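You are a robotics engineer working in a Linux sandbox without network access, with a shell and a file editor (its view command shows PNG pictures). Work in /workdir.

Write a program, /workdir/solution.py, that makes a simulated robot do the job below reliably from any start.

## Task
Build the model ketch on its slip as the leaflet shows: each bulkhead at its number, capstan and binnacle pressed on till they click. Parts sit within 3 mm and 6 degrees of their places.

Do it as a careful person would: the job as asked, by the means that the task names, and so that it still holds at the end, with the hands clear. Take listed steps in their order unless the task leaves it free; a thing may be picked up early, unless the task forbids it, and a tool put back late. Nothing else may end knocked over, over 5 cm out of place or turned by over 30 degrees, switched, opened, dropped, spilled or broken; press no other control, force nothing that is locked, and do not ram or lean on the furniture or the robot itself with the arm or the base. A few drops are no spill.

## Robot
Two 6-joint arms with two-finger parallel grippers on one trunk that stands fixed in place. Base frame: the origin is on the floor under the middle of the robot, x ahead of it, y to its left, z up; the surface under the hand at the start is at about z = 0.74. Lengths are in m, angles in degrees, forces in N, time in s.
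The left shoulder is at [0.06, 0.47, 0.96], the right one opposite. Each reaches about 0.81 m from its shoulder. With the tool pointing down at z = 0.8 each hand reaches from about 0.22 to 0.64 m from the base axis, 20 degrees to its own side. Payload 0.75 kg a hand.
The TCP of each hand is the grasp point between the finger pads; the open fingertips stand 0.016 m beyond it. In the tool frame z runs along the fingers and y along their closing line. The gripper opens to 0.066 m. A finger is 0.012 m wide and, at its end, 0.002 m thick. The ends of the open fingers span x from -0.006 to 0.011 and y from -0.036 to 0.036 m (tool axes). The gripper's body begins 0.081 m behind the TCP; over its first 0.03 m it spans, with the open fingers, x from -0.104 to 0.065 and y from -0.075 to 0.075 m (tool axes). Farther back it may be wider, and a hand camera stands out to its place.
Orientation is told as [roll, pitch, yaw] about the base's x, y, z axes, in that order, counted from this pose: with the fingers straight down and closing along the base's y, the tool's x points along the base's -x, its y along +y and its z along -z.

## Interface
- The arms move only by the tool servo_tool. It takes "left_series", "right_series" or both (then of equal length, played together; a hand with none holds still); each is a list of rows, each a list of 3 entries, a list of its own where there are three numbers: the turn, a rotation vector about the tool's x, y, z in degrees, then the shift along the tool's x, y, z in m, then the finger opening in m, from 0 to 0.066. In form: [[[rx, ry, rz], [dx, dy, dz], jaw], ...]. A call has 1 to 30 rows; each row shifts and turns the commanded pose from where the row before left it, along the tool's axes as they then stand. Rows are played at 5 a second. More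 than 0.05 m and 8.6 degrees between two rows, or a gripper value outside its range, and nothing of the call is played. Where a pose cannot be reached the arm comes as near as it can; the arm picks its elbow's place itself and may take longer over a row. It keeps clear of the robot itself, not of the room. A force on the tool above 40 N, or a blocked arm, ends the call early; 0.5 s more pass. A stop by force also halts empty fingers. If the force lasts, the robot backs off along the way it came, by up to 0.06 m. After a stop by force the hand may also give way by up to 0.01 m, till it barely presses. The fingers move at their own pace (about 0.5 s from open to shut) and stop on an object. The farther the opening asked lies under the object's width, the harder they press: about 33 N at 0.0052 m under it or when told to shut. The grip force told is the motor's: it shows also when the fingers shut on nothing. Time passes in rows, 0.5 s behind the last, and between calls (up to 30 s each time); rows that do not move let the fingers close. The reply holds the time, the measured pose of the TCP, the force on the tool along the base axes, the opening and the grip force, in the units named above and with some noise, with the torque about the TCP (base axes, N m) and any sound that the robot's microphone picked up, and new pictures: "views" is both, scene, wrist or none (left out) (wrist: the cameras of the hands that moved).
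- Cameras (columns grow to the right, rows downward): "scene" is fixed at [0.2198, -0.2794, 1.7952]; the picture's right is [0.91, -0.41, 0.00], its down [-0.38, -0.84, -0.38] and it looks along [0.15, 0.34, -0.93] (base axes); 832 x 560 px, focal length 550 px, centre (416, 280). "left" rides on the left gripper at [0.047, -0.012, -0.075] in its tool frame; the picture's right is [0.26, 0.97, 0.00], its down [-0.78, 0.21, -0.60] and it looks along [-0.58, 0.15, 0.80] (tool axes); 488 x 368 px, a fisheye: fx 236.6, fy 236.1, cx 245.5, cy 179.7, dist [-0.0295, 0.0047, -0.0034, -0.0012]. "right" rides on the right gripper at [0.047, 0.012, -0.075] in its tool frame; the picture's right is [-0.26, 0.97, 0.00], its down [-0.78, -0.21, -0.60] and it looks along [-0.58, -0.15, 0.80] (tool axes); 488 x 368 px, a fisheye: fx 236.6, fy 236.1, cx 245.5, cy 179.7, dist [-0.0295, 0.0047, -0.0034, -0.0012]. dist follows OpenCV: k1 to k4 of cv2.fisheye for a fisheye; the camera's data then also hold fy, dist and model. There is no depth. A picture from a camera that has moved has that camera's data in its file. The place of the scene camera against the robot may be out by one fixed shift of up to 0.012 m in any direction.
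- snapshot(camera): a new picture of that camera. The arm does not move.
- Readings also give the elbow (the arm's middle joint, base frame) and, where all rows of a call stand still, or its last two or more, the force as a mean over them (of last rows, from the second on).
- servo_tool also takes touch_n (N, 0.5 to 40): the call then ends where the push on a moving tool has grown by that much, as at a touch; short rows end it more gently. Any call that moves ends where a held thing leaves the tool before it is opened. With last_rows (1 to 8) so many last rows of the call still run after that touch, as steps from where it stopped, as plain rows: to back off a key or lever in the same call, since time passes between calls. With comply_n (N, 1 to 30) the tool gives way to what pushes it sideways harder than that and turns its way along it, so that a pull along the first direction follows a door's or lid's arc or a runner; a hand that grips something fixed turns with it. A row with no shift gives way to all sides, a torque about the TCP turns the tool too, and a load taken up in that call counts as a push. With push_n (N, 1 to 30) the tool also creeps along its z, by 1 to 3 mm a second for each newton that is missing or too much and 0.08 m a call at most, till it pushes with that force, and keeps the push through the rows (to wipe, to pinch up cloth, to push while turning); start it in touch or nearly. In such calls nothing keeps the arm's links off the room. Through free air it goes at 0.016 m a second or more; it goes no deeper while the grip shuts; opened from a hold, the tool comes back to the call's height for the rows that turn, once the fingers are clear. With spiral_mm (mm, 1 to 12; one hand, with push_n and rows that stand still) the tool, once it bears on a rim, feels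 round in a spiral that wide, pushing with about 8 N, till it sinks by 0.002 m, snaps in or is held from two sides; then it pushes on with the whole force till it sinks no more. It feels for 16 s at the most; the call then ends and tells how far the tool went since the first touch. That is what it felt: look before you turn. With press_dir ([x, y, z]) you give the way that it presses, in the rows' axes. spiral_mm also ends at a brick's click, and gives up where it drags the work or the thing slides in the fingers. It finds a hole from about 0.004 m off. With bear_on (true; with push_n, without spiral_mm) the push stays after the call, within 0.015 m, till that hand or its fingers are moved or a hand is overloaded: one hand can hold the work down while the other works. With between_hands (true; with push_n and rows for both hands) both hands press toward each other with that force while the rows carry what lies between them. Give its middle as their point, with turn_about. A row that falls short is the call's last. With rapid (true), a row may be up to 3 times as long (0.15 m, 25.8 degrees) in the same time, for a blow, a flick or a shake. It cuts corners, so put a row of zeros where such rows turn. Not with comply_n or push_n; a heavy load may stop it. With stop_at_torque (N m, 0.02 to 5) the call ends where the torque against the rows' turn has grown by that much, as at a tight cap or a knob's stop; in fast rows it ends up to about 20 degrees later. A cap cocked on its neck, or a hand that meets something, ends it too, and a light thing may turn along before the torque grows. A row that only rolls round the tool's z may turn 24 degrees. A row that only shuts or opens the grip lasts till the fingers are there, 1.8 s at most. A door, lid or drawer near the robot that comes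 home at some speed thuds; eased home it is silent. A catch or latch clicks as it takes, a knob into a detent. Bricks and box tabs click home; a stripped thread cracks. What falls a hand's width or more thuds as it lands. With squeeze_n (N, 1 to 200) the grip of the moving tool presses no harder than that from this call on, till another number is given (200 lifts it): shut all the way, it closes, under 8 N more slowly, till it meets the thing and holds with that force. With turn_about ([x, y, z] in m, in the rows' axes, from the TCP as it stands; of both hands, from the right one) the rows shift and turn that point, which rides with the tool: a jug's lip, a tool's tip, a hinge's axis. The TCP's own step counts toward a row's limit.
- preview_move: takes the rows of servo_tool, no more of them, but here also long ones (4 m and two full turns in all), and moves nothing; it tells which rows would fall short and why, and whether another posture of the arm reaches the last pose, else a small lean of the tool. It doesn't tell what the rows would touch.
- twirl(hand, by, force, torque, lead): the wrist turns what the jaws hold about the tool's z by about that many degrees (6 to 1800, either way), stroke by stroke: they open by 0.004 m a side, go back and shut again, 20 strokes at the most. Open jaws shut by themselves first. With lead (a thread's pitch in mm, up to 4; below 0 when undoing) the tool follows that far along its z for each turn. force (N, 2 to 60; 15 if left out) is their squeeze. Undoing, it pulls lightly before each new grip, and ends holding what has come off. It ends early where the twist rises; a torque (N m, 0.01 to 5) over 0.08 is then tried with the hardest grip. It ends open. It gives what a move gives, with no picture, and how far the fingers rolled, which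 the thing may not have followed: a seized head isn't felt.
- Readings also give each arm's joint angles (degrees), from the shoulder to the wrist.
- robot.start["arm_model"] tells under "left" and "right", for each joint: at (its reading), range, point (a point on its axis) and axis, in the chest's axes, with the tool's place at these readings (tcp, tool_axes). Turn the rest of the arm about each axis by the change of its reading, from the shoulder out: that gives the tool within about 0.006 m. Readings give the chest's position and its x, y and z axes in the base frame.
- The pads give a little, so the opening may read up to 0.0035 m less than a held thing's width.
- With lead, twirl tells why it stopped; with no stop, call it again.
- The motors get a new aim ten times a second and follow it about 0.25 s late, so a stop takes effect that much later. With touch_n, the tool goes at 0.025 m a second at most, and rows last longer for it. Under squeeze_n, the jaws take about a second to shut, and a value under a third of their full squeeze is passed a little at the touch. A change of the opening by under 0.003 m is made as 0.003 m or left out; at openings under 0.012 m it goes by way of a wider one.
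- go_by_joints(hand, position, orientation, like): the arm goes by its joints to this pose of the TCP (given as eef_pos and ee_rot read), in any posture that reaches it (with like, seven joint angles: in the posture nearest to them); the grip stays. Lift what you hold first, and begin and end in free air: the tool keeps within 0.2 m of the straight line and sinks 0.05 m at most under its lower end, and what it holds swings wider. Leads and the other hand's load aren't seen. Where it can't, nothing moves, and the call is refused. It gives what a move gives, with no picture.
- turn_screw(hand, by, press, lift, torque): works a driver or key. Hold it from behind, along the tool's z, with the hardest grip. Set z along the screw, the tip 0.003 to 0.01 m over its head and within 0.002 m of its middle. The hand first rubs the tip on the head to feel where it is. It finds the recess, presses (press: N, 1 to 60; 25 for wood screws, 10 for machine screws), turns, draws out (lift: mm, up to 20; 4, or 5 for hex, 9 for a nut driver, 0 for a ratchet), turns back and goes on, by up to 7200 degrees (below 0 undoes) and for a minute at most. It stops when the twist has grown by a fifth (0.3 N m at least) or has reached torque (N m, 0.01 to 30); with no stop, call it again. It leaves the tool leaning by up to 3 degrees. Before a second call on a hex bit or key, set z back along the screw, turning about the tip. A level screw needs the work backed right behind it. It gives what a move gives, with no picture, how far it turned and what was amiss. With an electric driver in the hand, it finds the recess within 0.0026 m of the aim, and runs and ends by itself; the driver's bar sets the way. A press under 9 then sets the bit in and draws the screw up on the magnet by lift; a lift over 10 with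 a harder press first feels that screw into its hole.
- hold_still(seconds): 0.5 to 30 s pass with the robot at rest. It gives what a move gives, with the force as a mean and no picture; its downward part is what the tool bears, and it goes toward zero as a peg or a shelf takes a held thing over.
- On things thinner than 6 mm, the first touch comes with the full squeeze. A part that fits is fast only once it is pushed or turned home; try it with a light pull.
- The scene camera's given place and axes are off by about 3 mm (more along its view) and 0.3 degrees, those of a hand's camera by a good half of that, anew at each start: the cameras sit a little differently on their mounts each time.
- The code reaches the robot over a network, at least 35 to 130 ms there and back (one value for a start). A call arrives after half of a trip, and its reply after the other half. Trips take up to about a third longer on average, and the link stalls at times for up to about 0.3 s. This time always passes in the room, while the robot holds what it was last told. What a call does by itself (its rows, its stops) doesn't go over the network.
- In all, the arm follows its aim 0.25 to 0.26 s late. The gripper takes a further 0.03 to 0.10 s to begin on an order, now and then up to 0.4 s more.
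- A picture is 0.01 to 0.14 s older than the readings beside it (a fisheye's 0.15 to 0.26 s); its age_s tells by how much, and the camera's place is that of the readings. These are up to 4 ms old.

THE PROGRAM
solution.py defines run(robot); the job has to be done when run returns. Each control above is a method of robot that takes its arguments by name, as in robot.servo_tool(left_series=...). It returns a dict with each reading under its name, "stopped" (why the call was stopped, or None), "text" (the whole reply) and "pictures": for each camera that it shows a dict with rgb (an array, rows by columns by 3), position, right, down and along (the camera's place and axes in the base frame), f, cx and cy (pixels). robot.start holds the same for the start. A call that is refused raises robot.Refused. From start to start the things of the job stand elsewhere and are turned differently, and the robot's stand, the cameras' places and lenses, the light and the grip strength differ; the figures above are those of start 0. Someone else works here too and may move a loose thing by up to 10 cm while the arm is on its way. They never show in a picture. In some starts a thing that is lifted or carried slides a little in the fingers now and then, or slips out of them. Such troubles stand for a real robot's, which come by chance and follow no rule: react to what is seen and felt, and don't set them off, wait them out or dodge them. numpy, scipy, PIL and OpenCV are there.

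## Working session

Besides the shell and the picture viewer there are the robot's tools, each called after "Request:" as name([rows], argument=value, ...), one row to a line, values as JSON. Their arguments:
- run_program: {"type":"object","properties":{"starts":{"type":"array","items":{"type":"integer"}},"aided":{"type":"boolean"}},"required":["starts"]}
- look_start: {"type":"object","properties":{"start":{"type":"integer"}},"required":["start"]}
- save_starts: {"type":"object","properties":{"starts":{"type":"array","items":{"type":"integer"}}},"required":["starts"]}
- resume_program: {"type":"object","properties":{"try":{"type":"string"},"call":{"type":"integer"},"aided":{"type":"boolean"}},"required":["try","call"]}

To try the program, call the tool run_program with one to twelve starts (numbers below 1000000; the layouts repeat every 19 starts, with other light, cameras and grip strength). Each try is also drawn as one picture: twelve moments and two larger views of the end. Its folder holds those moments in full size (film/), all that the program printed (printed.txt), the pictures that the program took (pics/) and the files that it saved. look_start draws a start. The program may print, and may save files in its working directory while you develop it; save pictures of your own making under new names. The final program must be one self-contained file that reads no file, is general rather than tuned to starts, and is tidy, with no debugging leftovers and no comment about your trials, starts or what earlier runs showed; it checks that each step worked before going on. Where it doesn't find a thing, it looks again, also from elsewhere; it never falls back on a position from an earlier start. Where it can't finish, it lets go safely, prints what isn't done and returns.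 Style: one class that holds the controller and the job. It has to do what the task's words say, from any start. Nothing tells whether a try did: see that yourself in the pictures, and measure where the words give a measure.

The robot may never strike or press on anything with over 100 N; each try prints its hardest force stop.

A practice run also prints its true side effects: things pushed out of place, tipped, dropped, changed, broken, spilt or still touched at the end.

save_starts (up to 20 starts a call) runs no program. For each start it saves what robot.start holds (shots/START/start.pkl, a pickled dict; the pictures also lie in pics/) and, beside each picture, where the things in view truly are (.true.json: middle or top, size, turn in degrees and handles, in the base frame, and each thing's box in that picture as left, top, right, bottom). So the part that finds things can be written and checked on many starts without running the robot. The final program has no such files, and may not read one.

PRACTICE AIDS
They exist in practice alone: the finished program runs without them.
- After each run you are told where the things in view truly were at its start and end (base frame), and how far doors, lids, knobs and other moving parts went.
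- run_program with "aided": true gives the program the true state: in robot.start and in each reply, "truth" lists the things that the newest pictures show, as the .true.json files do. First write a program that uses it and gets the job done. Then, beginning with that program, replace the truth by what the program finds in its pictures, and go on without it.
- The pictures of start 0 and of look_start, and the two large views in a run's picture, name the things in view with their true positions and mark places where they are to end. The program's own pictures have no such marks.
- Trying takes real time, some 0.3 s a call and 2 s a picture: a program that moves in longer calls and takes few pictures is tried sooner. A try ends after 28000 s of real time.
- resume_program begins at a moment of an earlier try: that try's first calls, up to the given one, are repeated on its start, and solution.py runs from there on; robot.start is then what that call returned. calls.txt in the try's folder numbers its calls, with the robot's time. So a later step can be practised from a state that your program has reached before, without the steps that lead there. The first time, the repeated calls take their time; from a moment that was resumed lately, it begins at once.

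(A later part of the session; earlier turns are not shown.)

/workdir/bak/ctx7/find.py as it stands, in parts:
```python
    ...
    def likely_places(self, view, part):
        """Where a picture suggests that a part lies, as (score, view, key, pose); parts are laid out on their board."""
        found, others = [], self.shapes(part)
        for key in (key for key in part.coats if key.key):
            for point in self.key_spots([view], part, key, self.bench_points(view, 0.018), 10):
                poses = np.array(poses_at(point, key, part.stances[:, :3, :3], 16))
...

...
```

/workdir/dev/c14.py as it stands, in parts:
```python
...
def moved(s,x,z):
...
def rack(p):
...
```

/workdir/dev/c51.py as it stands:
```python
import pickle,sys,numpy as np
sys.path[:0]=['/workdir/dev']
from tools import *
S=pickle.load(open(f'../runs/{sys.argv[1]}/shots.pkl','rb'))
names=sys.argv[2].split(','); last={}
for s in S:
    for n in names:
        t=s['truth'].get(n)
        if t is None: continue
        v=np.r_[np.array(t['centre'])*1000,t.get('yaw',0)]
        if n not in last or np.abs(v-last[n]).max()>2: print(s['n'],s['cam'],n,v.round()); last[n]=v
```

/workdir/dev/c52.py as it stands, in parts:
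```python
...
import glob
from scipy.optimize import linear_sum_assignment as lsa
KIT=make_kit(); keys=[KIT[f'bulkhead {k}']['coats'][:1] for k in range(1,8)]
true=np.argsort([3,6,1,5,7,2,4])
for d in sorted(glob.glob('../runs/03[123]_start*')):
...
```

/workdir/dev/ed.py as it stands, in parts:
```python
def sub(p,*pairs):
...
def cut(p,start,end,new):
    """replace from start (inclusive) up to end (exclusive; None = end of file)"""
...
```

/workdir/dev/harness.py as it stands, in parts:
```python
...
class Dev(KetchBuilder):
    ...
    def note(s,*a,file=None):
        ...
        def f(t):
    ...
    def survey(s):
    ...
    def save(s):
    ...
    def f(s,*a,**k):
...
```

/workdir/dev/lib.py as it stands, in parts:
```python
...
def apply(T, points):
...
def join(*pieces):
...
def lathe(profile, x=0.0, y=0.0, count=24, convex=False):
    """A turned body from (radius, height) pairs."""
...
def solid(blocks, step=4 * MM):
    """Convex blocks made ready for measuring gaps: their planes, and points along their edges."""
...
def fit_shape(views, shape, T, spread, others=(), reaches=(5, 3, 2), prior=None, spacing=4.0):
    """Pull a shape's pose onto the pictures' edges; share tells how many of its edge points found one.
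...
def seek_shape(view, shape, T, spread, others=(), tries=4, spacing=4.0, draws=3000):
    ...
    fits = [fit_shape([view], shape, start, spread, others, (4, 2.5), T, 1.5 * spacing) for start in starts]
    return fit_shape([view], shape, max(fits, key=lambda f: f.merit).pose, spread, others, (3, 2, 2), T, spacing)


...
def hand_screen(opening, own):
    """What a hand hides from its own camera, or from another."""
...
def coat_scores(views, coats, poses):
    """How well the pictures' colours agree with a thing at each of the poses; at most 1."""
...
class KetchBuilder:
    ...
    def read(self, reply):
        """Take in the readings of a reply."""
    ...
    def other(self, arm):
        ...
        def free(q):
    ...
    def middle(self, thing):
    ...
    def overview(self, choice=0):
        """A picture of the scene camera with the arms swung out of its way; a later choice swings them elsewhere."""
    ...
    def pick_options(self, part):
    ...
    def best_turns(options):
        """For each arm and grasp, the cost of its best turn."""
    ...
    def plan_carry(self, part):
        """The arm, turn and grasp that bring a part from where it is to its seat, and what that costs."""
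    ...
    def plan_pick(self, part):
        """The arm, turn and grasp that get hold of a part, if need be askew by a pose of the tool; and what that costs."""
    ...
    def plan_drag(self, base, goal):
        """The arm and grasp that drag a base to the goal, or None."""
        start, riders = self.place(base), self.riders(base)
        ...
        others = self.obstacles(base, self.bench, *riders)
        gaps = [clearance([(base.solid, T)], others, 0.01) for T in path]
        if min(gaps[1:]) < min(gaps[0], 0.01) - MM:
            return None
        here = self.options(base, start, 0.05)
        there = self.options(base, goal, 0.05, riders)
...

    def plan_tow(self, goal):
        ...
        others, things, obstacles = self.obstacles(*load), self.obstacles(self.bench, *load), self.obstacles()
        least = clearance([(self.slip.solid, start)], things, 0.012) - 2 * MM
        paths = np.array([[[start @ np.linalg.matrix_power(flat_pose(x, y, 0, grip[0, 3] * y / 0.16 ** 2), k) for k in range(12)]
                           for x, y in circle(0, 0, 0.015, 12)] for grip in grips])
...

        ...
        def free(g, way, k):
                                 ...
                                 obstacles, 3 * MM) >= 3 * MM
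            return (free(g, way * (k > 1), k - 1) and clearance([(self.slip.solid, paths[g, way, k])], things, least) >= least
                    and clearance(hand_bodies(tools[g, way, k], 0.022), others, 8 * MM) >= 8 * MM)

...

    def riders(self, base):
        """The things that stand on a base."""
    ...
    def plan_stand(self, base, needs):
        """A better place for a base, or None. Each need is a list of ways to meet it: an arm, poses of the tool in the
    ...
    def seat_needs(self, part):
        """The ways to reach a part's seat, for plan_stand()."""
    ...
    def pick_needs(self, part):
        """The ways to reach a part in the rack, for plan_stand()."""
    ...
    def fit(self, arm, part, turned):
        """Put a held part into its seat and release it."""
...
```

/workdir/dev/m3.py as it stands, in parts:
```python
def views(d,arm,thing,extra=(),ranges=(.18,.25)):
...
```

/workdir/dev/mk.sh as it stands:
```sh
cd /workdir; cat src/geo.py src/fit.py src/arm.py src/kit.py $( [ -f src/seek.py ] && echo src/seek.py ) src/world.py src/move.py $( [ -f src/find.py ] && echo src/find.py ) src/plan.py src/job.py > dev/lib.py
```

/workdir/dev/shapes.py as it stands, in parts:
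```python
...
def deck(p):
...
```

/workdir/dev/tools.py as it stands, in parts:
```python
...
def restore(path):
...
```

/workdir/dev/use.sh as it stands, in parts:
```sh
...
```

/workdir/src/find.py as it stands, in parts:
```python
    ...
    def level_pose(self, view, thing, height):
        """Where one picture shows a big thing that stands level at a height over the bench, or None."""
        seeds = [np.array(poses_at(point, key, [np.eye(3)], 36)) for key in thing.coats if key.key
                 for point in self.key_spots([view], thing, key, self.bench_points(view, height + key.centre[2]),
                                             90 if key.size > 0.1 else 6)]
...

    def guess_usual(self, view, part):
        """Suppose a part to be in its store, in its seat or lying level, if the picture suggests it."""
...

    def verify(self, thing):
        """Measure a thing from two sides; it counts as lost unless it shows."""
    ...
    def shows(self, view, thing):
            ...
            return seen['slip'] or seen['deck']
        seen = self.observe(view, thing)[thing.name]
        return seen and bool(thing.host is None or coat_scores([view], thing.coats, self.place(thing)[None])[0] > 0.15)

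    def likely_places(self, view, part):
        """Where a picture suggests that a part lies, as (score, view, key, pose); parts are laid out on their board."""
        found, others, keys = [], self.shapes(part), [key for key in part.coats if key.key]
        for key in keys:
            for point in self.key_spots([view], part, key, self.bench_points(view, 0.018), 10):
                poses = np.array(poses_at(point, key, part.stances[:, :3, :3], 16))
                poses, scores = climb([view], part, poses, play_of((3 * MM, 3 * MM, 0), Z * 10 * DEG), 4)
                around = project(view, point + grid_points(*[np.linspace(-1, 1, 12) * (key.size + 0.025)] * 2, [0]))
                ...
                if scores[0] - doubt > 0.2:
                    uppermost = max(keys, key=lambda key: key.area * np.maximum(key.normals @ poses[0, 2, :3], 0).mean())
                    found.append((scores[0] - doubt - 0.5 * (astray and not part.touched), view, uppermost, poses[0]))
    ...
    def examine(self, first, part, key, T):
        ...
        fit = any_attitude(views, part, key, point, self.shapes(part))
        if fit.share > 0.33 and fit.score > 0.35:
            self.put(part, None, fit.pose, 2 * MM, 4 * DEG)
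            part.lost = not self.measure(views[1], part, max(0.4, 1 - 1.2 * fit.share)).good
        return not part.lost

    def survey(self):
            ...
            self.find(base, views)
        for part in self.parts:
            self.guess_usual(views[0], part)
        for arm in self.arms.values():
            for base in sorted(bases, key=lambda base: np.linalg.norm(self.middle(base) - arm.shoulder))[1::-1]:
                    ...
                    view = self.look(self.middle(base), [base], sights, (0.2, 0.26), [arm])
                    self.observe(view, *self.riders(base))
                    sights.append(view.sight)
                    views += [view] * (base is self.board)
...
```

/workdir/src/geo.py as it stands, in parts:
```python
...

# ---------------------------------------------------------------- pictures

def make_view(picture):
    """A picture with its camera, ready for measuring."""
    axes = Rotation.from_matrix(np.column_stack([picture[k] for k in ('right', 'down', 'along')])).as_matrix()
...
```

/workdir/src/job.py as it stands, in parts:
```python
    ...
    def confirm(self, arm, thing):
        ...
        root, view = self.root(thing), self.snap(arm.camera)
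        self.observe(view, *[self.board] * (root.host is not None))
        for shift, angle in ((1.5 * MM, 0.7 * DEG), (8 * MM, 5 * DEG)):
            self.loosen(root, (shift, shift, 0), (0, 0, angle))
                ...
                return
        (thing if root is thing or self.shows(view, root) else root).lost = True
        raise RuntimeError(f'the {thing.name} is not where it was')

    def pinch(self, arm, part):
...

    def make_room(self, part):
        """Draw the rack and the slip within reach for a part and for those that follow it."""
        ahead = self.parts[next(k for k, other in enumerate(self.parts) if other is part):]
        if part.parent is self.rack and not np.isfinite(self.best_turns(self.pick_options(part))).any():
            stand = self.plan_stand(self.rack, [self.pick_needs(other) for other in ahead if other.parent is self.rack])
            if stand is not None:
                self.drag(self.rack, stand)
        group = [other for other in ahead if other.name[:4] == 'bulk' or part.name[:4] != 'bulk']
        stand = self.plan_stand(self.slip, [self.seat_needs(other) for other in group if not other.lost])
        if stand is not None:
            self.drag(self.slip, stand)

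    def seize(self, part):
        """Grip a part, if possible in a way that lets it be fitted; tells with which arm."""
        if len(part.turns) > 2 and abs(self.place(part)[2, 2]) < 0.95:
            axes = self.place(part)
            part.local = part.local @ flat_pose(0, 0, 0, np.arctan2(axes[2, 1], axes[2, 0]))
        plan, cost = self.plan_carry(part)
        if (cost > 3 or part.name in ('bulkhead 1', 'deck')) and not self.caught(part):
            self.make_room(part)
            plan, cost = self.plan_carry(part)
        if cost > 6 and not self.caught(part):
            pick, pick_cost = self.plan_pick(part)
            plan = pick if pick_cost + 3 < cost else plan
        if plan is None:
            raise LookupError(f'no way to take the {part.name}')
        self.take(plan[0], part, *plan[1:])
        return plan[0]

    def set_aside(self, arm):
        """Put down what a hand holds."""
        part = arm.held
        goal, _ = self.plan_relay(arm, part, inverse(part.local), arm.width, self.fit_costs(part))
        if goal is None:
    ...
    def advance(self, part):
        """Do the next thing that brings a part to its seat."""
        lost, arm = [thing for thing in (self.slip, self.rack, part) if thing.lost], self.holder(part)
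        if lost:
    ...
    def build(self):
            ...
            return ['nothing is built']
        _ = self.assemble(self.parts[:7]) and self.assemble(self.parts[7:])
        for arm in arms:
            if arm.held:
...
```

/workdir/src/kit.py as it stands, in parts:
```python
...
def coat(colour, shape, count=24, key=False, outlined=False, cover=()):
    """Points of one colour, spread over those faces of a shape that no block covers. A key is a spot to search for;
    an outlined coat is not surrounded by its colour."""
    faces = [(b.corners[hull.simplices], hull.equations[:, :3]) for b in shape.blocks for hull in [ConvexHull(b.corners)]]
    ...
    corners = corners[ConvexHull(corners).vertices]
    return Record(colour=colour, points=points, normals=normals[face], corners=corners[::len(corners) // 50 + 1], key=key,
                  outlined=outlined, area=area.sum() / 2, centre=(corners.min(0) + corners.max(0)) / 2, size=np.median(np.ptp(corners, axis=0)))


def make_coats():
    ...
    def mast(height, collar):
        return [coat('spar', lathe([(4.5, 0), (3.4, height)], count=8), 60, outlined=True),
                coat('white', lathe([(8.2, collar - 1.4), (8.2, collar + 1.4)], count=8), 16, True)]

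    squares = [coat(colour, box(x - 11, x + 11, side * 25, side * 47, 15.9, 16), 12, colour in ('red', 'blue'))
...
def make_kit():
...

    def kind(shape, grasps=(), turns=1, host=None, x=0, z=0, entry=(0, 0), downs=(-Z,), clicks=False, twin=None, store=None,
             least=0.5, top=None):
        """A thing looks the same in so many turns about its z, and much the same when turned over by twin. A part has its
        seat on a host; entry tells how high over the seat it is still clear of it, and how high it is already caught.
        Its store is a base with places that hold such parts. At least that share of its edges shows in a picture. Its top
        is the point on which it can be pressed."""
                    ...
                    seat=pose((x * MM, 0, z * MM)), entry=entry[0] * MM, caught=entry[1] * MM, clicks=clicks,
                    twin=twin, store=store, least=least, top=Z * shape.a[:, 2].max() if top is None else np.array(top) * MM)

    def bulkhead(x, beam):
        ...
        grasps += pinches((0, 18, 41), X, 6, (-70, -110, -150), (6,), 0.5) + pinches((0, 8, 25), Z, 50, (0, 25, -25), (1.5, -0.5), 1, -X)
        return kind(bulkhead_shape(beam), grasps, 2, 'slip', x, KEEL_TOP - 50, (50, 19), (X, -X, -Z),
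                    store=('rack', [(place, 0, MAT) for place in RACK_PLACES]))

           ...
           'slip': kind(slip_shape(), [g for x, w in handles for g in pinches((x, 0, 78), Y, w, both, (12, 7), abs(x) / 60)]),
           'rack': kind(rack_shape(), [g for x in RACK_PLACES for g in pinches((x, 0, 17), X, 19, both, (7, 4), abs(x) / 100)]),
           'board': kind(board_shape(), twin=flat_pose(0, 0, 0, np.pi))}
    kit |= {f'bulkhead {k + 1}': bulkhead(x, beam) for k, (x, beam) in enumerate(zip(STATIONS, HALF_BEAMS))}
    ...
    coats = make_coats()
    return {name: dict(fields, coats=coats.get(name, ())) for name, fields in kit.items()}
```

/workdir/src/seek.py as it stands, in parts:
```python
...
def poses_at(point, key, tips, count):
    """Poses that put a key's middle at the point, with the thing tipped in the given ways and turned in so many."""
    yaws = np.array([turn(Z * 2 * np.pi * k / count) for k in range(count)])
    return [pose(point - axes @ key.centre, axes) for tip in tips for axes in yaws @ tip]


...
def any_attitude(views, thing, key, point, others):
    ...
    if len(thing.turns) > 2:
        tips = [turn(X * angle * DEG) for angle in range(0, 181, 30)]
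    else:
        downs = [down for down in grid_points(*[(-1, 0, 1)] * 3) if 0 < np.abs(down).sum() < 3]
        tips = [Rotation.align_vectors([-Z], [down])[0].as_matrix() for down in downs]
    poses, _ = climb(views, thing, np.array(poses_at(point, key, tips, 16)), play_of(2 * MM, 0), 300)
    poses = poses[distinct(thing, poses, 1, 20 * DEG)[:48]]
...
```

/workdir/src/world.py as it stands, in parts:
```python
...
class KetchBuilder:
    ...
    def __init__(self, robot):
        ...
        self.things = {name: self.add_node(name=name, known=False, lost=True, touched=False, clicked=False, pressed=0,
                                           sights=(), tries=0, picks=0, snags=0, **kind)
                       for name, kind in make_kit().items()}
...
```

```bash
cd /workdir/dev && cat ed.py; head -22 ../src/geo.py; cat > p1.py <<'E'
from ed import *
sub('fit','''    return fit_shape([view], shape, max(fits, key=lambda f: f.merit).pose, spread, others, (3, 2, 2), T, spacing)
''','''    finalists = {0, int(np.argmax([fit.merit for fit in fits]))}
    return max((fit_shape([view], shape, fits[k].pose, spread, others, (3, 2, 2), T, spacing) for k in finalists),
               key=lambda fit: fit.merit)
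''')
sub('plan','''        gaps = [clearance([(base.solid, T)], others, 0.01) for T in path]
        if min(gaps[1:]) < min(gaps[0], 0.01) - MM:
            return None
''','''        lagging = [nudged(start, step * (1, 1, 1, 1, 1, 0.5) * share) for share in (0.5, 1)]
        if not keeps_clear(base.solid, path, others, 0.01) or not keeps_clear(base.solid, [start] + lagging, others, 0):
            return None
''')
sub('plan','''        """The arm and grasp that drag a base to the goal, or None."""''','''        """The arm and grasp that drag a base to the goal, or None. The base may follow only half of the hand's turn."""''')
sub('plan','''        least = clearance([(self.slip.solid, start)], things, 0.012) - 2 * MM
''','')
sub('plan','''            return (free(g, way * (k > 1), k - 1) and clearance([(self.slip.solid, paths[g, way, k])], things, least) >= least
''','''            return (free(g, way * (k > 1), k - 1) and keeps_clear(self.slip.solid, [start, paths[g, way, k]], things, 0.011)
''')
sub('geo','''

# ---------------------------------------------------------------- pictures
''','''

def keeps_clear(body, path, obstacles, margin):
    """Whether a solid on a path comes no nearer to any obstacle than the margin, or than it is at the first pose."""
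    gaps = np.array([[clearance([(body, T)], [obstacle], margin) for obstacle in obstacles] for T in path])
    return (gaps > gaps[0] - 1.5 * MM).all()


# ---------------------------------------------------------------- pictures
''')
E
PYTHONPATH=. python3 p1.py; sh mk.sh
```

```text
def sub(p,*pairs):
    p='/workdir/src/'+p if '/' not in p else p
    s=open(p).read()
    for a,b in zip(pairs[::2],pairs[1::2]):
        assert s.count(a)==1,(p,a,s.count(a)); s=s.replace(a,b)
    open(p,'w').write(s)
def cut(p,start,end,new):
    """replace from start (inclusive) up to end (exclusive; None = end of file)"""
    p='/workdir/src/'+p if '/' not in p else p
    s=open(p).read(); assert s.count(start)==1,(p,start,s.count(start)); i=s.index(start); j=len(s) if end is None else s.index(end,i+1)
    open(p,'w').write(s[:i]+new+s[j:])
from contextlib import suppress
from functools import lru_cache, partial
from itertools import product
from types import SimpleNamespace as Record

import cv2
import numpy as np
from scipy.spatial import ConvexHull
from scipy.spatial.transform import Rotation

MM = 1e-3
DEG = np.pi / 180
X, Y, Z = np.eye(3)


# ---------------------------------------------------------------- poses

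def unit(v):
    v = np.asarray(v, float)
    return v / np.maximum(np.linalg.norm(v, axis=-1, keepdims=True), 1e-12)

Traceback (most recent call last):
  File "/workdir/dev/p1.py", line 2, in <module>
    sub('fit','''    return fit_shape([view], shape, max(fits, key=lambda f: f.merit).pose, spread, others, (3, 2, 2), T, spacing)
    ~~~^^^^^^^^^^^^^^^^^^^^^^^^^^^^^^^^^^^^^^^^^^^^^^^^^^^^^^^^^^^^^^^^^^^^^^^^^^^^^^^^^^^^^^^^^^^^^^^^^^^^^^^^^^^^^^^^^^^^^^^^^^^
  File "/workdir/dev/ed.py", line 3, in sub
    s=open(p).read()
      ~~~~^^^
FileNotFoundError: [Errno 2] No such file or directory: '/workdir/src/fit'
```

```bash
cd /workdir/dev && sed -i "s/^sub('\([a-z]*\)',/sub('\1.py',/" p1.py && PYTHONPATH=. python3 p1.py && cat > p1.py <<'E'
from ed import *
sub('geo.py','''from scipy.spatial import ConvexHull
''','''from scipy.optimize import linear_sum_assignment
from scipy.spatial import ConvexHull
''')
cut('find.py','    def guess_usual(','    def verify(','''    def take_stock(self, view, base):
        """Tell which part stands in which place of a base, by the colours that this picture and the earlier ones show."""
        parts = [part for part in self.parts if part.store == base.name]
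        if parts:
            base.stock += np.array([coat_scores([view], part.keys, self.place(base) @ base.places) for part in parts])
            for k, place in zip(*linear_sum_assignment(base.stock, maximize=True)):
                self.put(parts[k], base, base.places[place], (0.6 * MM, 1.5 * MM, 0.5 * MM), DEG)
                parts[k].lost = base.stock[k, place] < 0.2

    def guess_usual(self, view, part):
        """Suppose a part to be in its store, in its seat or lying level, if the picture suggests it."""
        base, host = self.things.get(part.store), self.things[part.host]
        others = [other.local[:3, 3] for other in self.known(part) if other.parent is base and not other.lost]
        places = [(base, place) for place in (base.places if base else ())
                  if not any(np.linalg.norm(place[:3, 3] - other) < 0.01 for other in others)]
        places += [(host, part.seat)] * (self.slip is self.root(host) and part.touched)
        if places:
            scores = coat_scores([view], part.coats, np.array([self.place(parent) @ local for parent, local in places]))
            if scores.max() > 0.15:
                self.put(part, *places[scores.argmax()], (0.6 * MM, 1.5 * MM, 0.5 * MM + 4 * MM * part.touched), DEG)
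                return True
        T = self.level_pose(view, part, MAT * MM) if part is self.deck else None
        if T is not None:
            self.put(part, None, T, (0.01, 0.01, 3 * MM), 1.5 * DEG)
            self.measure(view, part)
        return T is not None

''')
sub('find.py','''        seen = self.observe(view, thing)[thing.name]
        return seen and bool(thing.host is None or coat_scores([view], thing.coats, self.place(thing)[None])[0] > 0.15)
''','''        return self.observe(view, thing)[thing.name] and (thing.host is None or self.looks_like(view, thing))

    def looks_like(self, view, part):
        """Whether a picture shows a part's colours at its place, and not rather those of another part from its store."""
        place = self.place(part)[None]
        rivals = [coat_scores([view], other.keys, place)[0] for other in self.parts if other.store == part.store == 'rack']
        return bool(coat_scores([view], part.coats, place)[0] > 0.15
                    and coat_scores([view], part.keys, place)[0] + 0.25 > max(rivals, default=-1))
''','''for key in thing.coats if key.key
''','''for key in thing.keys
''','''        found, others, keys = [], self.shapes(part), [key for key in part.coats if key.key]
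        for key in keys:
''','''        found, others = [], self.shapes(part)
        for key in part.keys:
''','uppermost = max(keys,','uppermost = max(part.keys,',
'''        if fit.share > 0.33 and fit.score > 0.35:
''','''        solids = [(base.solid, self.place(base)) for base in (self.bench, self.slip, self.rack, self.board) if not base.lost]
        if fit.share > 0.33 and fit.score > 0.35 and clearance([(part.solid, fit.pose)], solids, 0) > -5 * MM:
''',
'''        for part in self.parts:
            self.guess_usual(views[0], part)
''','''            self.take_stock(views[0], base)
        self.guess_usual(views[0], self.deck)
''','''                    self.observe(view, *self.riders(base))
''','''                    self.take_stock(view, base)
''')
sub('kit.py','''clicks=False, twin=None, store=None,
             least=0.5, top=None):''','''clicks=False, twin=None, store=None,
             places=(), least=0.5, top=None):''',
'''Its store is a base with places that hold such parts.''','''Its store is a base with places that hold such parts.''',
'''twin=twin, store=store, least=least,''','''twin=twin, store=store, places=np.array([pose(np.multiply(place, MM)) for place in places]), least=least,
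                   ''',
'''(X, -X, -Z),
                    store=('rack', [(place, 0, MAT) for place in RACK_PLACES]))''','''(X, -X, -Z), store='rack')''',
'''(X, -X, -Z),
                    store=('board', [(85, -68, MAT), (135, -68, MAT)]), least=0.4)''','''(X, -X, -Z), store='board', least=0.4)''',
'''(7, 4), abs(x) / 100)]),''','''(7, 4), abs(x) / 100)],
                        places=[(x, 0, MAT) for x in RACK_PLACES]),''',
'''twin=flat_pose(0, 0, 0, np.pi))}''','''twin=flat_pose(0, 0, 0, np.pi), places=[(85, -68, MAT), (135, -68, MAT)])}''',
'''    return {name: dict(fields, coats=coats.get(name, ())) for name, fields in kit.items()}''',
'''    return {name: dict(fields, coats=coats[name], keys=[coat for coat in coats[name] if coat.key]) for name, fields in kit.items()}''')
sub('world.py','''sights=(), tries=0, picks=0, snags=0, **kind)''','''sights=(), tries=0, picks=0, snags=0, stock=0, **kind)''')
sub('job.py','''        self.observe(view, *[self.board] * (root.host is not None))
''','''        board_gone = root.host is not None and self.observe(view, self.board)['board'] is False
''','''        (thing if root is thing or self.shows(view, root) else root).lost = True
''','''        (thing if root is thing or self.shows(view, root) else root).lost = True
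        self.board.lost |= board_gone
''','''[thing for thing in (self.slip, self.rack, part) if thing.lost]''','''[thing for thing in (self.slip, self.rack, self.board, part) if thing.lost]''')
cut('job.py','    def make_room(','    def set_aside(','''    def make_room(self, part):
        """Draw the rack or the slip within reach for a part and for those that follow it; tells whether one was moved."""
        ahead = self.parts[next(k for k, other in enumerate(self.parts) if other is part):]
        base, stand = self.rack, None
        if part.parent is base and not np.isfinite(self.best_turns(self.pick_options(part))).any():
            stand = self.plan_stand(base, [self.pick_needs(other) for other in ahead if other.parent is base])
        if stand is None and self.deck.parent is not self.slip:
            group = [other for other in ahead if (other.store == 'rack') == (part.store == 'rack') and not other.lost]
            base, stand = self.slip, self.plan_stand(self.slip, [self.seat_needs(other) for other in group])
        if stand is not None:
            self.drag(base, stand)
        return stand is not None

    def seize(self, part):
        """Grip a part, if possible in a way that lets it be fitted; tells with which arm."""
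        if len(part.turns) > 2 and abs(self.place(part)[2, 2]) < 0.95:
            axes = self.place(part)
            part.local = part.local @ flat_pose(0, 0, 0, np.arctan2(axes[2, 1], axes[2, 0]))
        plan, cost = self.plan_carry(part)
        for _ in range(3):
            if self.caught(part) or (cost < 3 and part.name not in ('bulkhead 1', 'deck')) or not self.make_room(part):
                break
            plan, cost = self.plan_carry(part)
        if cost > 6 and not self.caught(part):
            pick, pick_cost = self.plan_pick(part)
            plan = pick if pick_cost + 3 < cost else plan
        if plan is None:
            part.lost = True
            raise LookupError(f'no way to take the {part.name}')
        self.take(plan[0], part, *plan[1:])
        return plan[0]

''')
sub('job.py','''        _ = self.assemble(self.parts[:7]) and self.assemble(self.parts[7:])
''','''        if self.assemble(self.parts[:7]):
            self.persist(self.rack, self.at_home, self.bring_home, 13)
            self.assemble(self.parts[7:])
''')
E
PYTHONPATH=. python3 p1.py; sh mk.sh; grep -n "def survey" -A28 ../src/find.py; grep -n "def kind" -A14 ../src/kit.py
```

```text
215:    def survey(self):
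216-        """Find everything, and calibrate each arm by looking at the two bases nearest to it."""
217-        bases, views = [self.slip, self.board, self.rack], [self.overview()]
218-        for base in [self.bench] + bases:
219-            self.find(base, views)
220-            self.take_stock(views[0], base)
221-        self.guess_usual(views[0], self.deck)
222-        for arm in self.arms.values():
223-            for base in sorted(bases, key=lambda base: np.linalg.norm(self.middle(base) - arm.shoulder))[1::-1]:
224-                sights = []
225-                for _ in range(2):
226-                    view = self.look(self.middle(base), [base], sights, (0.2, 0.26), [arm])
227-                    self.take_stock(view, base)
228-                    sights.append(view.sight)
229-                    views += [view] * (base is self.board)
230-            arm.calibrated = True
231-        for base in bases:
232-            base.home = self.place(base)
233-        for part in self.parts:
234-            if part.lost:
235-                with suppress(LookupError):
236-                    self.find(part, views)
237-
238-    @staticmethod
239-    def root(thing):
240-        """What a thing stands on in the end, short of the bench."""
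241-        while thing.parent is not None and not hasattr(thing.parent, 'shoulder'):
242-            thing = thing.parent
243-        return thing
190:    def kind(shape, grasps=(), turns=1, host=None, x=0, z=0, entry=(0, 0), downs=(-Z,), clicks=False, twin=None, store=None,
191-             places=(), least=0.5, top=None):
192-        """A thing looks the same in so many turns about its z, and much the same when turned over by twin. A part has its
193-        seat on a host; entry tells how high over the seat it is still clear of it, and how high it is already caught.
194-        Its store is a base with places that hold such parts. At least that share of its edges shows in a picture. Its top
195-        is the point on which it can be pressed."""
196-        turns = np.array([flat_pose(0, 0, 0, 2 * np.pi * k / turns) for k in range(turns)])
197-        poses, widths, costs = map(np.array, zip(*grasps or [(np.eye(4), 0, 0)]))
198-        return dict(shape=shape, solid=solid(shape.blocks), turns=turns, stances=stances(shape, downs), host=host,
199-                    grasps=Record(poses=turns[:, None] @ poses, widths=widths, costs=costs),
200-                    seat=pose((x * MM, 0, z * MM)), entry=entry[0] * MM, caught=entry[1] * MM, clicks=clicks,
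201-                    twin=twin, store=store, places=np.array([pose(np.multiply(place, MM)) for place in places]), least=least,
202-                    top=Z * shape.a[:, 2].max() if top is None else np.array(top) * MM)
203-
204-    def bulkhead(x, beam):
```

```bash
cd /workdir/dev && cat c31.py | cut -c1-200; for s in 103 105 106; do echo == $s; grep -n "DROP .*mast" -A14 ../runs/033_start$s/log.txt | cut -d- -f2- | cut -c1-130 | grep -v "recover\|plan_" | head -12; python3 c51.py 033_start$s "short mast,tall mast" | tail -4; done
```

```text
from tools import *
# c31 run start:n:name:size ...
ims=[]; L={}
for a in sys.argv[2:]:
    st,n,name,size=a.split(':'); name=name.replace('_',' '); V=L.setdefault(st,load(int(sys.argv[1]),st)); v=min((v for v in V if hasattr(v,'poses')),key=lambda v:abs(v.n-int(n)))
    if name in v.fits: v.poses[name]=v.fits[name][0]
    ims.append(cv2.resize(show(v,[name],int(size),3),(450,450),interpolation=cv2.INTER_AREA))
grid(ims,3,'/workdir/v/a.png')
== 103
110 t1)
[530] TROUBLE RuntimeError('dropped')
[568] feel False 11 [ 1.   2.2 28.1] q3 42
[574] TROUBLE RuntimeError('the right hand met something on its way down')
[583] TROUBLE RuntimeError('the right hand met something on its way down')
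[591] TROUBLE RuntimeError('the right hand met something on its way down')
[592] set_aside right
[592] put_down right short mast (0.348 -0.205 0.748 y-60 t1)
[608] examine rec short mast rec (0.348 -0.195 0.758 y119 t90)
[621] TROUBLE LookupError('the short mast is nowhere to be seen')
[628] examine rec short mast rec (0.346 -0.195 0.758 y-59 t90)
[635] verify short mast
601 scene short mast [ 385. -257.  755.   31.]
672 left tall mast [323.  46. 964. -48.]
682 left tall mast [320.  46. 924. -48.]
697 left tall mast [323.  47. 889. -46.]
== 105
0.202 0.822 y176 t18)
[594] TROUBLE RuntimeError('dropped')
[605] examine rec short mast rec (0.286 -0.283 0.652 y-34 t0)
[610] examine rec short mast rec (0.286 -0.258 0.652 y-39 t0)
[616] examine rec short mast rec (0.289 -0.090 0.652 y70 t0)
[621] examine rec short mast rec (0.289 -0.089 0.652 y-31 t0)
[626] examine rec short mast rec (0.371 -0.088 0.652 y153 t0)
[634] verify short mast
[644] TROUBLE LookupError('the short mast is nowhere to be seen')
[649] verify short mast
[656] verify short mast
[668] TROUBLE LookupError('the short mast is nowhere to be seen')
709 left tall mast [393. -60. 863. -22.]
714 left tall mast [388. -65. 864. -21.]
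718 left tall mast [389. -64. 869. -21.]
736 scene tall mast [ 393. -225.  755. -122.]
== 106
0.031 0.899 y-78 t0)
[841] TROUBLE RuntimeError('dropped')
[847] hand_over right tall mast (0.271 -0.086 0.926 y-70 t23) 6 70
[857] TROUBLE RuntimeError('the fingers missed the tall mast')
[864] verify tall mast
[874] verify tall mast
[882] TROUBLE LookupError('the tall mast is nowhere to be seen')
[887] verify tall mast
[891] verify tall mast
[899] TROUBLE LookupError('the tall mast is nowhere to be seen')
[899] FAILED tall mast [ 219.4 -368.1  -48.6] [ 0.1 -0.2  0. ] sim 1945 cpu 530
[899] set_aside right
846 left tall mast [369.  12. 940. -62.]
851 right tall mast [275. -65. 980. -53.]
864 left tall mast [275. -66. 983. -53.]
867 left tall mast [ 284. -471. 1053.   82.]
```

```bash
cd /workdir/dev && awk -F'[][]' '$2>=592 && $2<=622' ../runs/033_start103/steps.txt | grep -v "step \|travel" | cut -c1-110 | head -40; python3 - <<'E'
from tools import *
ims=[]
for st,ns in ((103,(601,610,612)),(105,(603,736,740))):
    V=load(33,st)
    for n in ns:
        v=min(V,key=lambda v:abs(v.n-n)); im=v.rgb[:,:,::-1].copy(); cv2.putText(im,f'{st} {v.n} {v.cam}',(4,14),0,.5,(0,255,255),1); ims.append(cv2.resize(im,(488,int(488*im.shape[0]/im.shape[1])),interpolation=cv2.INTER_AREA))
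grid(ims,3,'../v/a.png')
E
```

```text
[592] set_aside right
[592] plan_relay right short mast (0.003 0.000 0.072 y-2 t38) 0.01 arr -> [(0.348 -0.205 0.748 y-60 t1) 25.08]
[592] put_down right short mast (0.348 -0.205 0.748 y-60 t1)
[594] let_go right None
[595] withdraw right
[597] overview
[601] look arr
[604]    see right board 0.90/165 ok 1.3mm 0.1deg
[604]    see right slip 0.70/135 ok 2.3mm 0.1deg
[604] look arr
[606]    see right board 0.64/35 ok 0.7mm 0.1deg
[606] look arr
[608]    see right board 0.87/147 ok 0.4mm 0.1deg
[608]    see right slip 0.66/32 ok 0.1mm 0.0deg
[608] examine rec short mast rec (0.348 -0.195 0.758 y119 t90)
[608] look arr [short mast] []
[610]    see right board 0.74/112 ok 0.5mm 0.1deg
[610] look arr [short mast] [arr]
[614]    see right board 0.98/63 ok 0.3mm 0.1deg
[614] look arr
[616]    see left slip 0.58/56 ok 0.3mm 0.0deg
[616]    see left rack 0.85/159 ok 0.9mm 0.1deg
[616] look arr
[618]    see left rack 0.84/224 ok 1.0mm 0.1deg
[618]    see left slip 0.88/54 ok 0.3mm 0.0deg
[618] overview 1
[621] TROUBLE LookupError('the short mast is nowhere to be seen')
[621] recover
[621] overview
```

View /workdir/v/a.png

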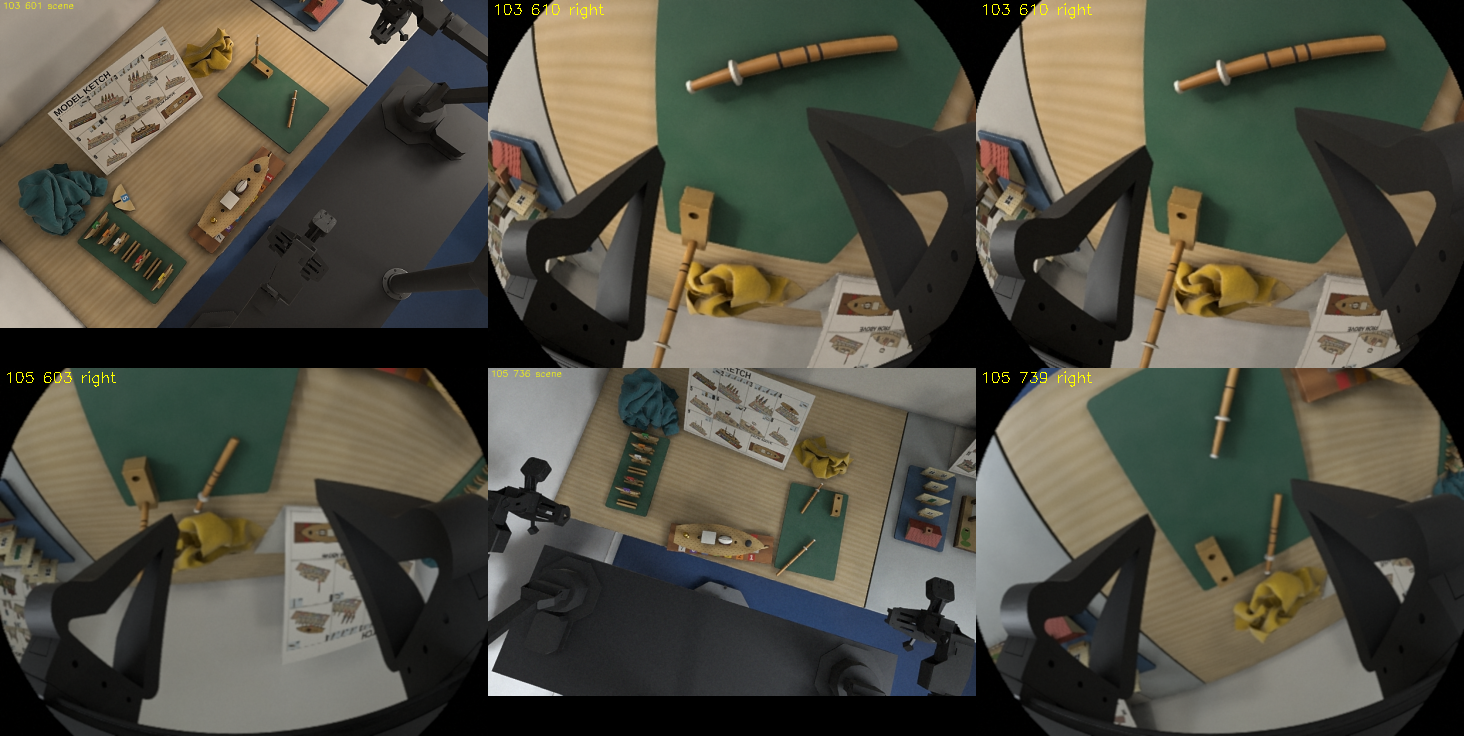

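```bash
cd /workdir/dev && cat > p1.py <<'E'
from ed import *
sub('kit.py','''        return [coat('spar', lathe([(4.5, 0), (3.4, height)], count=8), 60, outlined=True),
                coat('white', lathe([(8.2, collar - 1.4), (8.2, collar + 1.4)], count=8), 16, True)]
''','''        shaft = coat('spar', lathe([(4.5, 0), (3.4, height)], count=8), 60, True, True)
        shaft.anchors = np.outer(np.arange(6, height, 12) * MM, Z)
        return [shaft, coat('white', lathe([(8.2, collar - 1.4), (8.2, collar + 1.4)], count=8), 16, outlined=True)]
''','''    return Record(colour=colour, points=points, normals=normals[face], corners=corners[::len(corners) // 50 + 1], key=key,
                  outlined=outlined, area=area.sum() / 2, centre=(corners.min(0) + corners.max(0)) / 2, size=np.median(np.ptp(corners, axis=0)))
''','''    centre = (corners.min(0) + corners.max(0)) / 2
    return Record(colour=colour, points=points, normals=normals[face], corners=corners[::len(corners) // 50 + 1], key=key,
                  outlined=outlined, area=area.sum() / 2, centre=centre, anchors=centre[None], size=np.median(np.ptp(corners, axis=0)))
''','''A key is a spot to search for;
    an outlined coat is not surrounded by its colour."""''','''A key is a spot to search for,
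    which may lie at any of its anchors; an outlined coat is not surrounded by its colour."""''',
'''16, 'deck', x, 56 - KEEL_TOP, (34, 24), (X, -X, -Z), store''','''16, 'deck', x, 56 - KEEL_TOP, (34, 24), (X, -Z), store''')
sub('seek.py','''    """Poses that put a key's middle at the point, with the thing tipped in the given ways and turned in so many."""
    yaws = np.array([turn(Z * 2 * np.pi * k / count) for k in range(count)])
    return [pose(point - axes @ key.centre, axes) for tip in tips for axes in yaws @ tip]
''','''    """Poses that put a key at the point, with the thing tipped in the given ways and turned in so many; a long key
    takes more turns."""
    count *= 1 + len(key.anchors) // 3
    yaws = np.array([turn(Z * 2 * np.pi * k / count) for k in range(count)])
    poses = np.tile(np.eye(4), (len(key.anchors), len(tips), count, 1, 1))
    poses[..., :3, :3] = yaws @ np.array(tips)[:, None]
    poses[..., :3, 3] = point - np.einsum('a...ij,aj->a...i', poses[..., :3, :3], key.anchors)
    return poses.reshape(-1, 4, 4)
''','''        tips = [turn(X * angle * DEG) for angle in range(0, 181, 30)]
''','''        tips = [turn(X * angle * DEG) for angle in range(0, 181, 30 if len(key.anchors) == 1 else 10)]
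''','np.array(poses_at(point, key, tips, 16))','poses_at(point, key, tips, 16)')
sub('find.py','np.array(poses_at(point, key, [np.eye(3)], 36))','poses_at(point, key, [np.eye(3)], 36)',
'''                poses = np.array(poses_at(point, key, part.stances[:, :3, :3], 16))
''','''                poses = poses_at(point, key, part.stances[:, :3, :3], 16)
''','''coat_scores([view], part.keys, self.place(base) @ base.places) for part in parts''','''coat_scores([view], part.coats[:1 + (base is self.board)], self.place(base) @ base.places) for part in parts''')
E
PYTHONPATH=. python3 p1.py; sh mk.sh; cat > c55.py <<'E'
from tools import *
# mast search offline
for st,name,cp,ns,pair in ((103,'short mast','shortmast',(601,604,608),(610,614)),(105,'tall mast','tallmast',(736,739),(739,742)),(105,'short mast','shortmast',(600,603),(603,739))):
    K=restore(f'../runs/033_start{st}/cp_{cp}.pkl'); V=load(33,st); p=K.things[name]; p.touched=True; p.lost=True; p.known=False
    get=lambda n:min(V,key=lambda v:abs(v.n-n))
    t=[v for v in V if v.n<=max(ns+pair)+3][-1].truth[name]; print(st,name,'true',t['centre'],t['yaw'])
    for n in ns:
        v=get(n); t0=time.time()
        if v.cam=='scene': v.pose=K.place(K.scene)
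        L=sorted(K.likely_places(v,p),key=lambda x:-x[0])
        print('  ',v.n,v.cam,'%.1fs'%(time.time()-t0),[(round(s,2),apply(T,p.solid.centre).round(3).tolist(),T[:3,2].round(1).tolist()) for s,_,k,T in L[:3]])
    t0=time.time(); vs=[get(n) for n in pair]; key=p.keys[0]
    pts=np.array(t['centre'])+grid_points(*[np.arange(-.018,.019,.003)]*3); pt=K.key_spots(vs,p,key,pts,1)
    if pt:
        f=any_attitude(vs,p,key,pt[0],K.shapes(p)); print('   fit',[v.n for v in vs],pt[0],apply(f.pose,p.solid.centre),f.pose[:3,2],'%.2f %.2f'%(f.share,f.score),'%.1fs'%(time.time()-t0))
E
python3 c55.py
```

```text
103 short mast true [0.385, -0.257, 0.755] 31.0
   601 scene 0.4s [(np.float64(0.48), [0.391, -0.268, 0.773], [0.0, 0.0, 1.0]), (np.float64(0.43), [0.381, -0.247, 0.821], [0.0, 0.0, 1.0]), (np.float64(0.41), [0.361, -0.217, 0.749], [0.0, 0.0, 1.0])]
   604 right 0.4s [(np.float64(0.61), [0.379, -0.255, 0.758], [0.5, -0.9, 0.0]), (np.float64(0.61), [0.38, -0.256, 0.758], [0.5, -0.9, 0.0]), (np.float64(0.6), [0.38, -0.255, 0.758], [0.5, -0.9, 0.0])]
   608 right 0.4s [(np.float64(0.52), [0.381, -0.256, 0.758], [0.5, -0.9, 0.0]), (np.float64(0.52), [0.38, -0.254, 0.758], [0.5, -0.9, 0.0]), (np.float64(0.5), [0.381, -0.254, 0.758], [0.5, -0.9, 0.0])]
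   fit [610, 614] [ 0.379 -0.254  0.758] [ 0.379 -0.254  0.758] [ 0.49  -0.871  0.044] 0.84 0.45 2.4s
105 tall mast true [0.393, -0.225, 0.755] -122.0
   736 scene 0.5s [(np.float64(0.49), [0.672, -0.244, 0.678], [0.0, 0.0, 1.0]), (np.float64(0.47), [0.635, -0.229, 0.774], [0.0, 0.0, 1.0]), (np.float64(0.47), [0.644, -0.233, 0.75], [0.0, 0.0, 1.0])]
   739 right 0.8s [(np.float64(0.49), [0.641, -0.235, 0.758], [1.0, -0.3, 0.0]), (np.float64(0.47), [0.641, -0.236, 0.758], [1.0, -0.3, 0.0]), (np.float64(0.46), [0.64, -0.235, 0.758], [1.0, -0.3, 0.0])]
   fit [739, 741] [ 0.39  -0.225  0.758] [ 0.393 -0.229  0.757] [ 0.861 -0.507  0.023] 0.84 0.27 3.0s
105 short mast true [0.624, -0.226, 0.755] -63.0
   600 scene 0.4s [(np.float64(0.47), [0.626, -0.225, 0.809], [0.0, 0.0, 1.0]), (np.float64(0.46), [0.636, -0.229, 0.785], [0.0, 0.0, 1.0]), (np.float64(0.46), [0.646, -0.233, 0.761], [0.0, 0.0, 1.0])]
   603 right 0.5s [(np.float64(0.71), [0.621, -0.227, 0.758], [1.0, -0.3, 0.0]), (np.float64(0.66), [0.62, -0.227, 0.758], [1.0, -0.3, 0.0]), (np.float64(0.66), [0.62, -0.228, 0.758], [1.0, -0.3, 0.0])]
   fit [603, 739] [ 0.642 -0.235  0.758] [ 0.622 -0.229  0.757] [ 0.953 -0.304 -0.006] 0.82 0.65 2.8s
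```

```bash
cd /workdir/dev && cat > p1.py <<'E'
from ed import *
sub('kit.py',"count=8), 16, outlined=True)]","count=8), 16, True, True)]","(34, 24), (X, -Z), store","(34, 24), (X,), store")
sub('find.py','part.coats[:1 + (base is self.board)]','part.keys',
'''        if fit.share > 0.33 and fit.score > 0.35 and clearance([(part.solid, fit.pose)], solids, 0) > -5 * MM:
''','''        if fit.share > 0.33 and fit.score > min(0.35, 0.6 - fit.share / 2) and clearance([(part.solid, fit.pose)], solids, 0) > -5 * MM:
''','''            part.lost = not self.measure(views[1], part, max(0.4, 1 - 1.2 * fit.share)).good
''','''            seen = self.measure(views[1], part, max(0.4, 1 - 1.2 * fit.share)).good
            part.lost = not (seen and any(self.looks_like(view, part) for view in views))
''')
E
PYTHONPATH=. python3 p1.py; sh mk.sh; python3 c55.py | cut -c1-210; cat > c52.py <<'E'
from tools import *
import glob
KIT=make_kit()
for d in sorted(glob.glob('../runs/03[123]_start*')):
    S=pickle.load(open(d+'/shots.pkl','rb')); out=[]
    for base,names in (('rack',[f'bulkhead {k}' for k in range(1,8)]),('board',['short mast','tall mast'])):
        M=0
        for s in S[:9]:
            v=Record(**s)
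            if base not in v.fits: continue
            v.smooth=cv2.GaussianBlur(v.rgb.astype(np.float32),(0,0),.6); v.maps={}
            v.screens=[(hand_screen(round(w,3),n==v.cam),T) for n,(w,T,_) in v.hands.items()]
            M=M+np.array([coat_scores([v],KIT[n]['keys'],v.poses[base]@KIT[base]['places']) for n in names])
        k,j=linear_sum_assignment(M,maximize=True)
        out.append('%s min %.2f other %.2f'%(''.join(map(str,np.argsort(j)+1)),M[k,j].min(),np.min([M[a,b]-np.delete(M[:,b],a).max() for a,b in zip(k,j)])))
    print(d[8:].ljust(13),' | '.join(out))
E
python3 c52.py
```

```text
103 short mast true [0.385, -0.257, 0.755] 31.0
   601 scene 0.5s [(np.float64(0.41), [0.383, -0.251, 0.758], [0.5, -0.9, 0.0]), (np.float64(0.38), [0.383, -0.251, 0.758], [0.5, -0.9, 0.0]), (np.float64(0.37), [0.383, -0.251, 0.758], [0.5, -0.9, 0.0])]
   604 right 0.5s [(np.float64(0.71), [0.38, -0.255, 0.758], [0.5, -0.9, 0.0]), (np.float64(0.63), [0.379, -0.255, 0.758], [0.5, -0.9, 0.0]), (np.float64(0.63), [0.379, -0.256, 0.758], [0.5, -0.9, 0.0])]
   608 right 0.6s [(np.float64(0.58), [0.381, -0.256, 0.758], [0.5, -0.9, 0.0]), (np.float64(0.53), [0.38, -0.254, 0.758], [0.5, -0.9, 0.0]), (np.float64(0.53), [0.38, -0.254, 0.758], [0.5, -0.9, 0.0])]
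   fit [610, 614] [ 0.379 -0.254  0.758] [ 0.379 -0.253  0.758] [ 0.489 -0.871  0.048] 0.85 0.43 2.5s
105 tall mast true [0.393, -0.225, 0.755] -122.0
   736 scene 0.5s [(np.float64(0.44), [0.61, -0.221, 0.758], [0.9, -0.3, 0.0]), (np.float64(0.42), [0.393, -0.226, 0.758], [0.9, -0.5, 0.0]), (np.float64(0.4), [0.61, -0.221, 0.758], [0.9, -0.3, 0.0])]
   739 right 0.7s [(np.float64(0.49), [0.612, -0.225, 0.758], [1.0, -0.3, 0.0]), (np.float64(0.47), [0.641, -0.235, 0.758], [1.0, -0.3, 0.0]), (np.float64(0.45), [0.641, -0.235, 0.758], [1.0, -0.3, 0.0])]
   fit [739, 741] [ 0.39  -0.225  0.758] [ 0.39  -0.227  0.756] [ 0.858 -0.512  0.032] 0.84 0.32 3.5s
105 short mast true [0.624, -0.226, 0.755] -63.0
   600 scene 0.5s [(np.float64(0.52), [0.62, -0.226, 0.758], [1.0, -0.3, 0.0]), (np.float64(0.49), [0.62, -0.226, 0.758], [0.9, -0.3, 0.0]), (np.float64(0.48), [0.62, -0.226, 0.758], [1.0, -0.3, 0.0])]
   603 right 0.5s [(np.float64(0.67), [0.621, -0.227, 0.758], [1.0, -0.3, 0.0]), (np.float64(0.64), [0.621, -0.228, 0.758], [1.0, -0.3, 0.0]), (np.float64(0.64), [0.621, -0.227, 0.758], [1.0, -0.3, 0.0])]
   fit [603, 739] [ 0.642 -0.235  0.758] [ 0.622 -0.229  0.757] [ 0.952 -0.304 -0.011] 0.79 0.68 2.4s
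031_start0    3615724 min 0.73 other 0.46 | 12 min 0.69 other 0.06
031_start1    3615724 min 0.51 other 0.50 | 12 min 0.80 other 0.23
031_start3    3615724 min 0.93 other 0.90 | 12 min 0.61 other 0.13
031_start4    3615724 min 1.00 other 0.64 | 12 min 0.76 other -0.06
031_start5    3615724 min 0.88 other 0.84 | 12 min 0.84 other 0.21
031_start6    3615724 min 1.31 other 0.96 | 12 min 0.83 other 0.21
031_start7    3615724 min 1.04 other 0.66 | 12 min 0.92 other 0.32
031_start8    3615724 min 1.44 other 1.20 | 12 min 0.55 other 0.03
032_start1    3615724 min 0.79 other 0.74 | 12 min 0.71 other 0.11
032_start10   3615724 min 1.09 other 0.67 | 12 min 0.95 other 0.30
032_start11   3615724 min 0.60 other 0.48 | 12 min 0.60 other -0.09
032_start12   3615724 min 0.63 other 0.27 | 12 min 1.13 other 0.05
032_start14   3615724 min 0.86 other 0.82 | 12 min 0.29 other 0.22
032_start15   3615724 min 0.94 other 0.76 | 12 min 1.03 other 0.26
032_start16   3615724 min 1.24 other 1.17 | 12 min 0.55 other 0.01
032_start17   3615724 min 1.22 other 1.18 | 12 min 0.55 other 0.03
032_start9    3615724 min 1.31 other 1.06 | 12 min 0.54 other 0.08
033_start100  3615724 min 1.00 other 0.92 | 12 min 0.06 other 0.07
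033_start101  3615724 min 0.97 other 0.66 | 12 min 0.71 other 0.16
033_start102  3615724 min 0.96 other 0.72 | 12 min 0.90 other 0.10
033_start103  3615724 min 1.00 other 0.81 | 12 min 0.44 other 0.08
033_start104  3615724 min 0.83 other 0.61 | 12 min 0.45 other 0.12
033_start105  3615724 min 0.98 other 0.62 | 12 min 0.71 other 0.17
033_start106  3615724 min 0.51 other 0.38 | 12 min 0.80 other 0.15
033_start107  3615724 min 0.14 other -0.09 | 12 min 1.34 other 0.12
```

```bash
cd /workdir && cat > dev/m11.py <<'E'
def run(robot):
    d=Dev(robot)
    try:
        ok=d.persist(d.bench, lambda _: all(arm.calibrated for arm in d.arms.values()), lambda _: d.survey(), 14)
        d.overview()
        E={t.name:(d.middle(t)-d.robot.T[t.name]['centre'])/MM for t in [d.slip,d.rack,d.board]+d.parts if t.name in d.robot.T}
        d.note('ERRORS',' '.join('%s=%.0f'%(n.replace('bulkhead ','b'),np.linalg.norm(e)) for n,e in E.items()))
        d.note('LOST',[t.name for t in d.things.values() if t.lost],'unseen',[t.name for t in d.parts if t.name not in E])
        M=d.rack.stock; k,j=linear_sum_assignment(M,maximize=True); B=d.board.stock
        d.note('STOCK',''.join(map(str,np.argsort(j)+1)),'min %.2f margin %.2f masts %.2f %.2f'%(M[k,j].min(),np.min([M[a,b]-np.delete(M[:,b],a).max() for a,b in zip(k,j)]),B[0,0]+B[1,1]-B[0,1]-B[1,0],min(B[0,0],B[1,1])))
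    except Exception: d.note(traceback.format_exc())
    d.save(); print('\n'*3000)
E
cat > dev/c56.py <<'E'
import sys,glob,re
for d in sorted(glob.glob(f'/workdir/runs/{sys.argv[1]}_start*')):
    t=open(d+'/log.txt').read(); g=lambda k:(re.findall(r'\] '+k+' (.*)',t) or [''])[-1]
    E={n:int(e) for n,e in re.findall(r'([a-z0-9 ]+?)=(\d+)',g('ERRORS'))}
    print(d.split('_start')[1],g('STOCK'),'| x%d'%t.count('examine'),'n'+g('calls').split()[0],'max',max(E.values(),default=None),{n.strip():e for n,e in E.items() if e>11} or '',g('LOST').replace("[] unseen []",''),re.findall(r'TROUBLE (.*)|(Traceback)',t) or '')
E
sh dev/use.sh m11; tail -12 dev/harness.py | cut -c1-200
```

```text
        if name.startswith('plan'): s.note(name,*map(brief,a),'->',brief(r),'%.1fs'%(time.process_time()-t),file=None if short else s.g)
        return r
    if hasattr(KetchBuilder,name): setattr(Dev,name,f)
for n in('plan_carry','plan_pick','plan_stand','plan_relay','plan_tow','drag','put_down','examine','verify','hand_over','plan_detour','press_on','plan_press','set_aside'): traced(n,True)
for n in('take','fit','look','overview','close_in','see_held','push_home','let_go','check_seat','withdraw','plan_fit','recover'): traced(n,False)
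RESUME=None
VERBOSE=False
def run(robot):
    d=Dev(robot)
    try: main(d)
    except Exception: d.note(traceback.format_exc())
    d.save(); print('\n'*3000)
```

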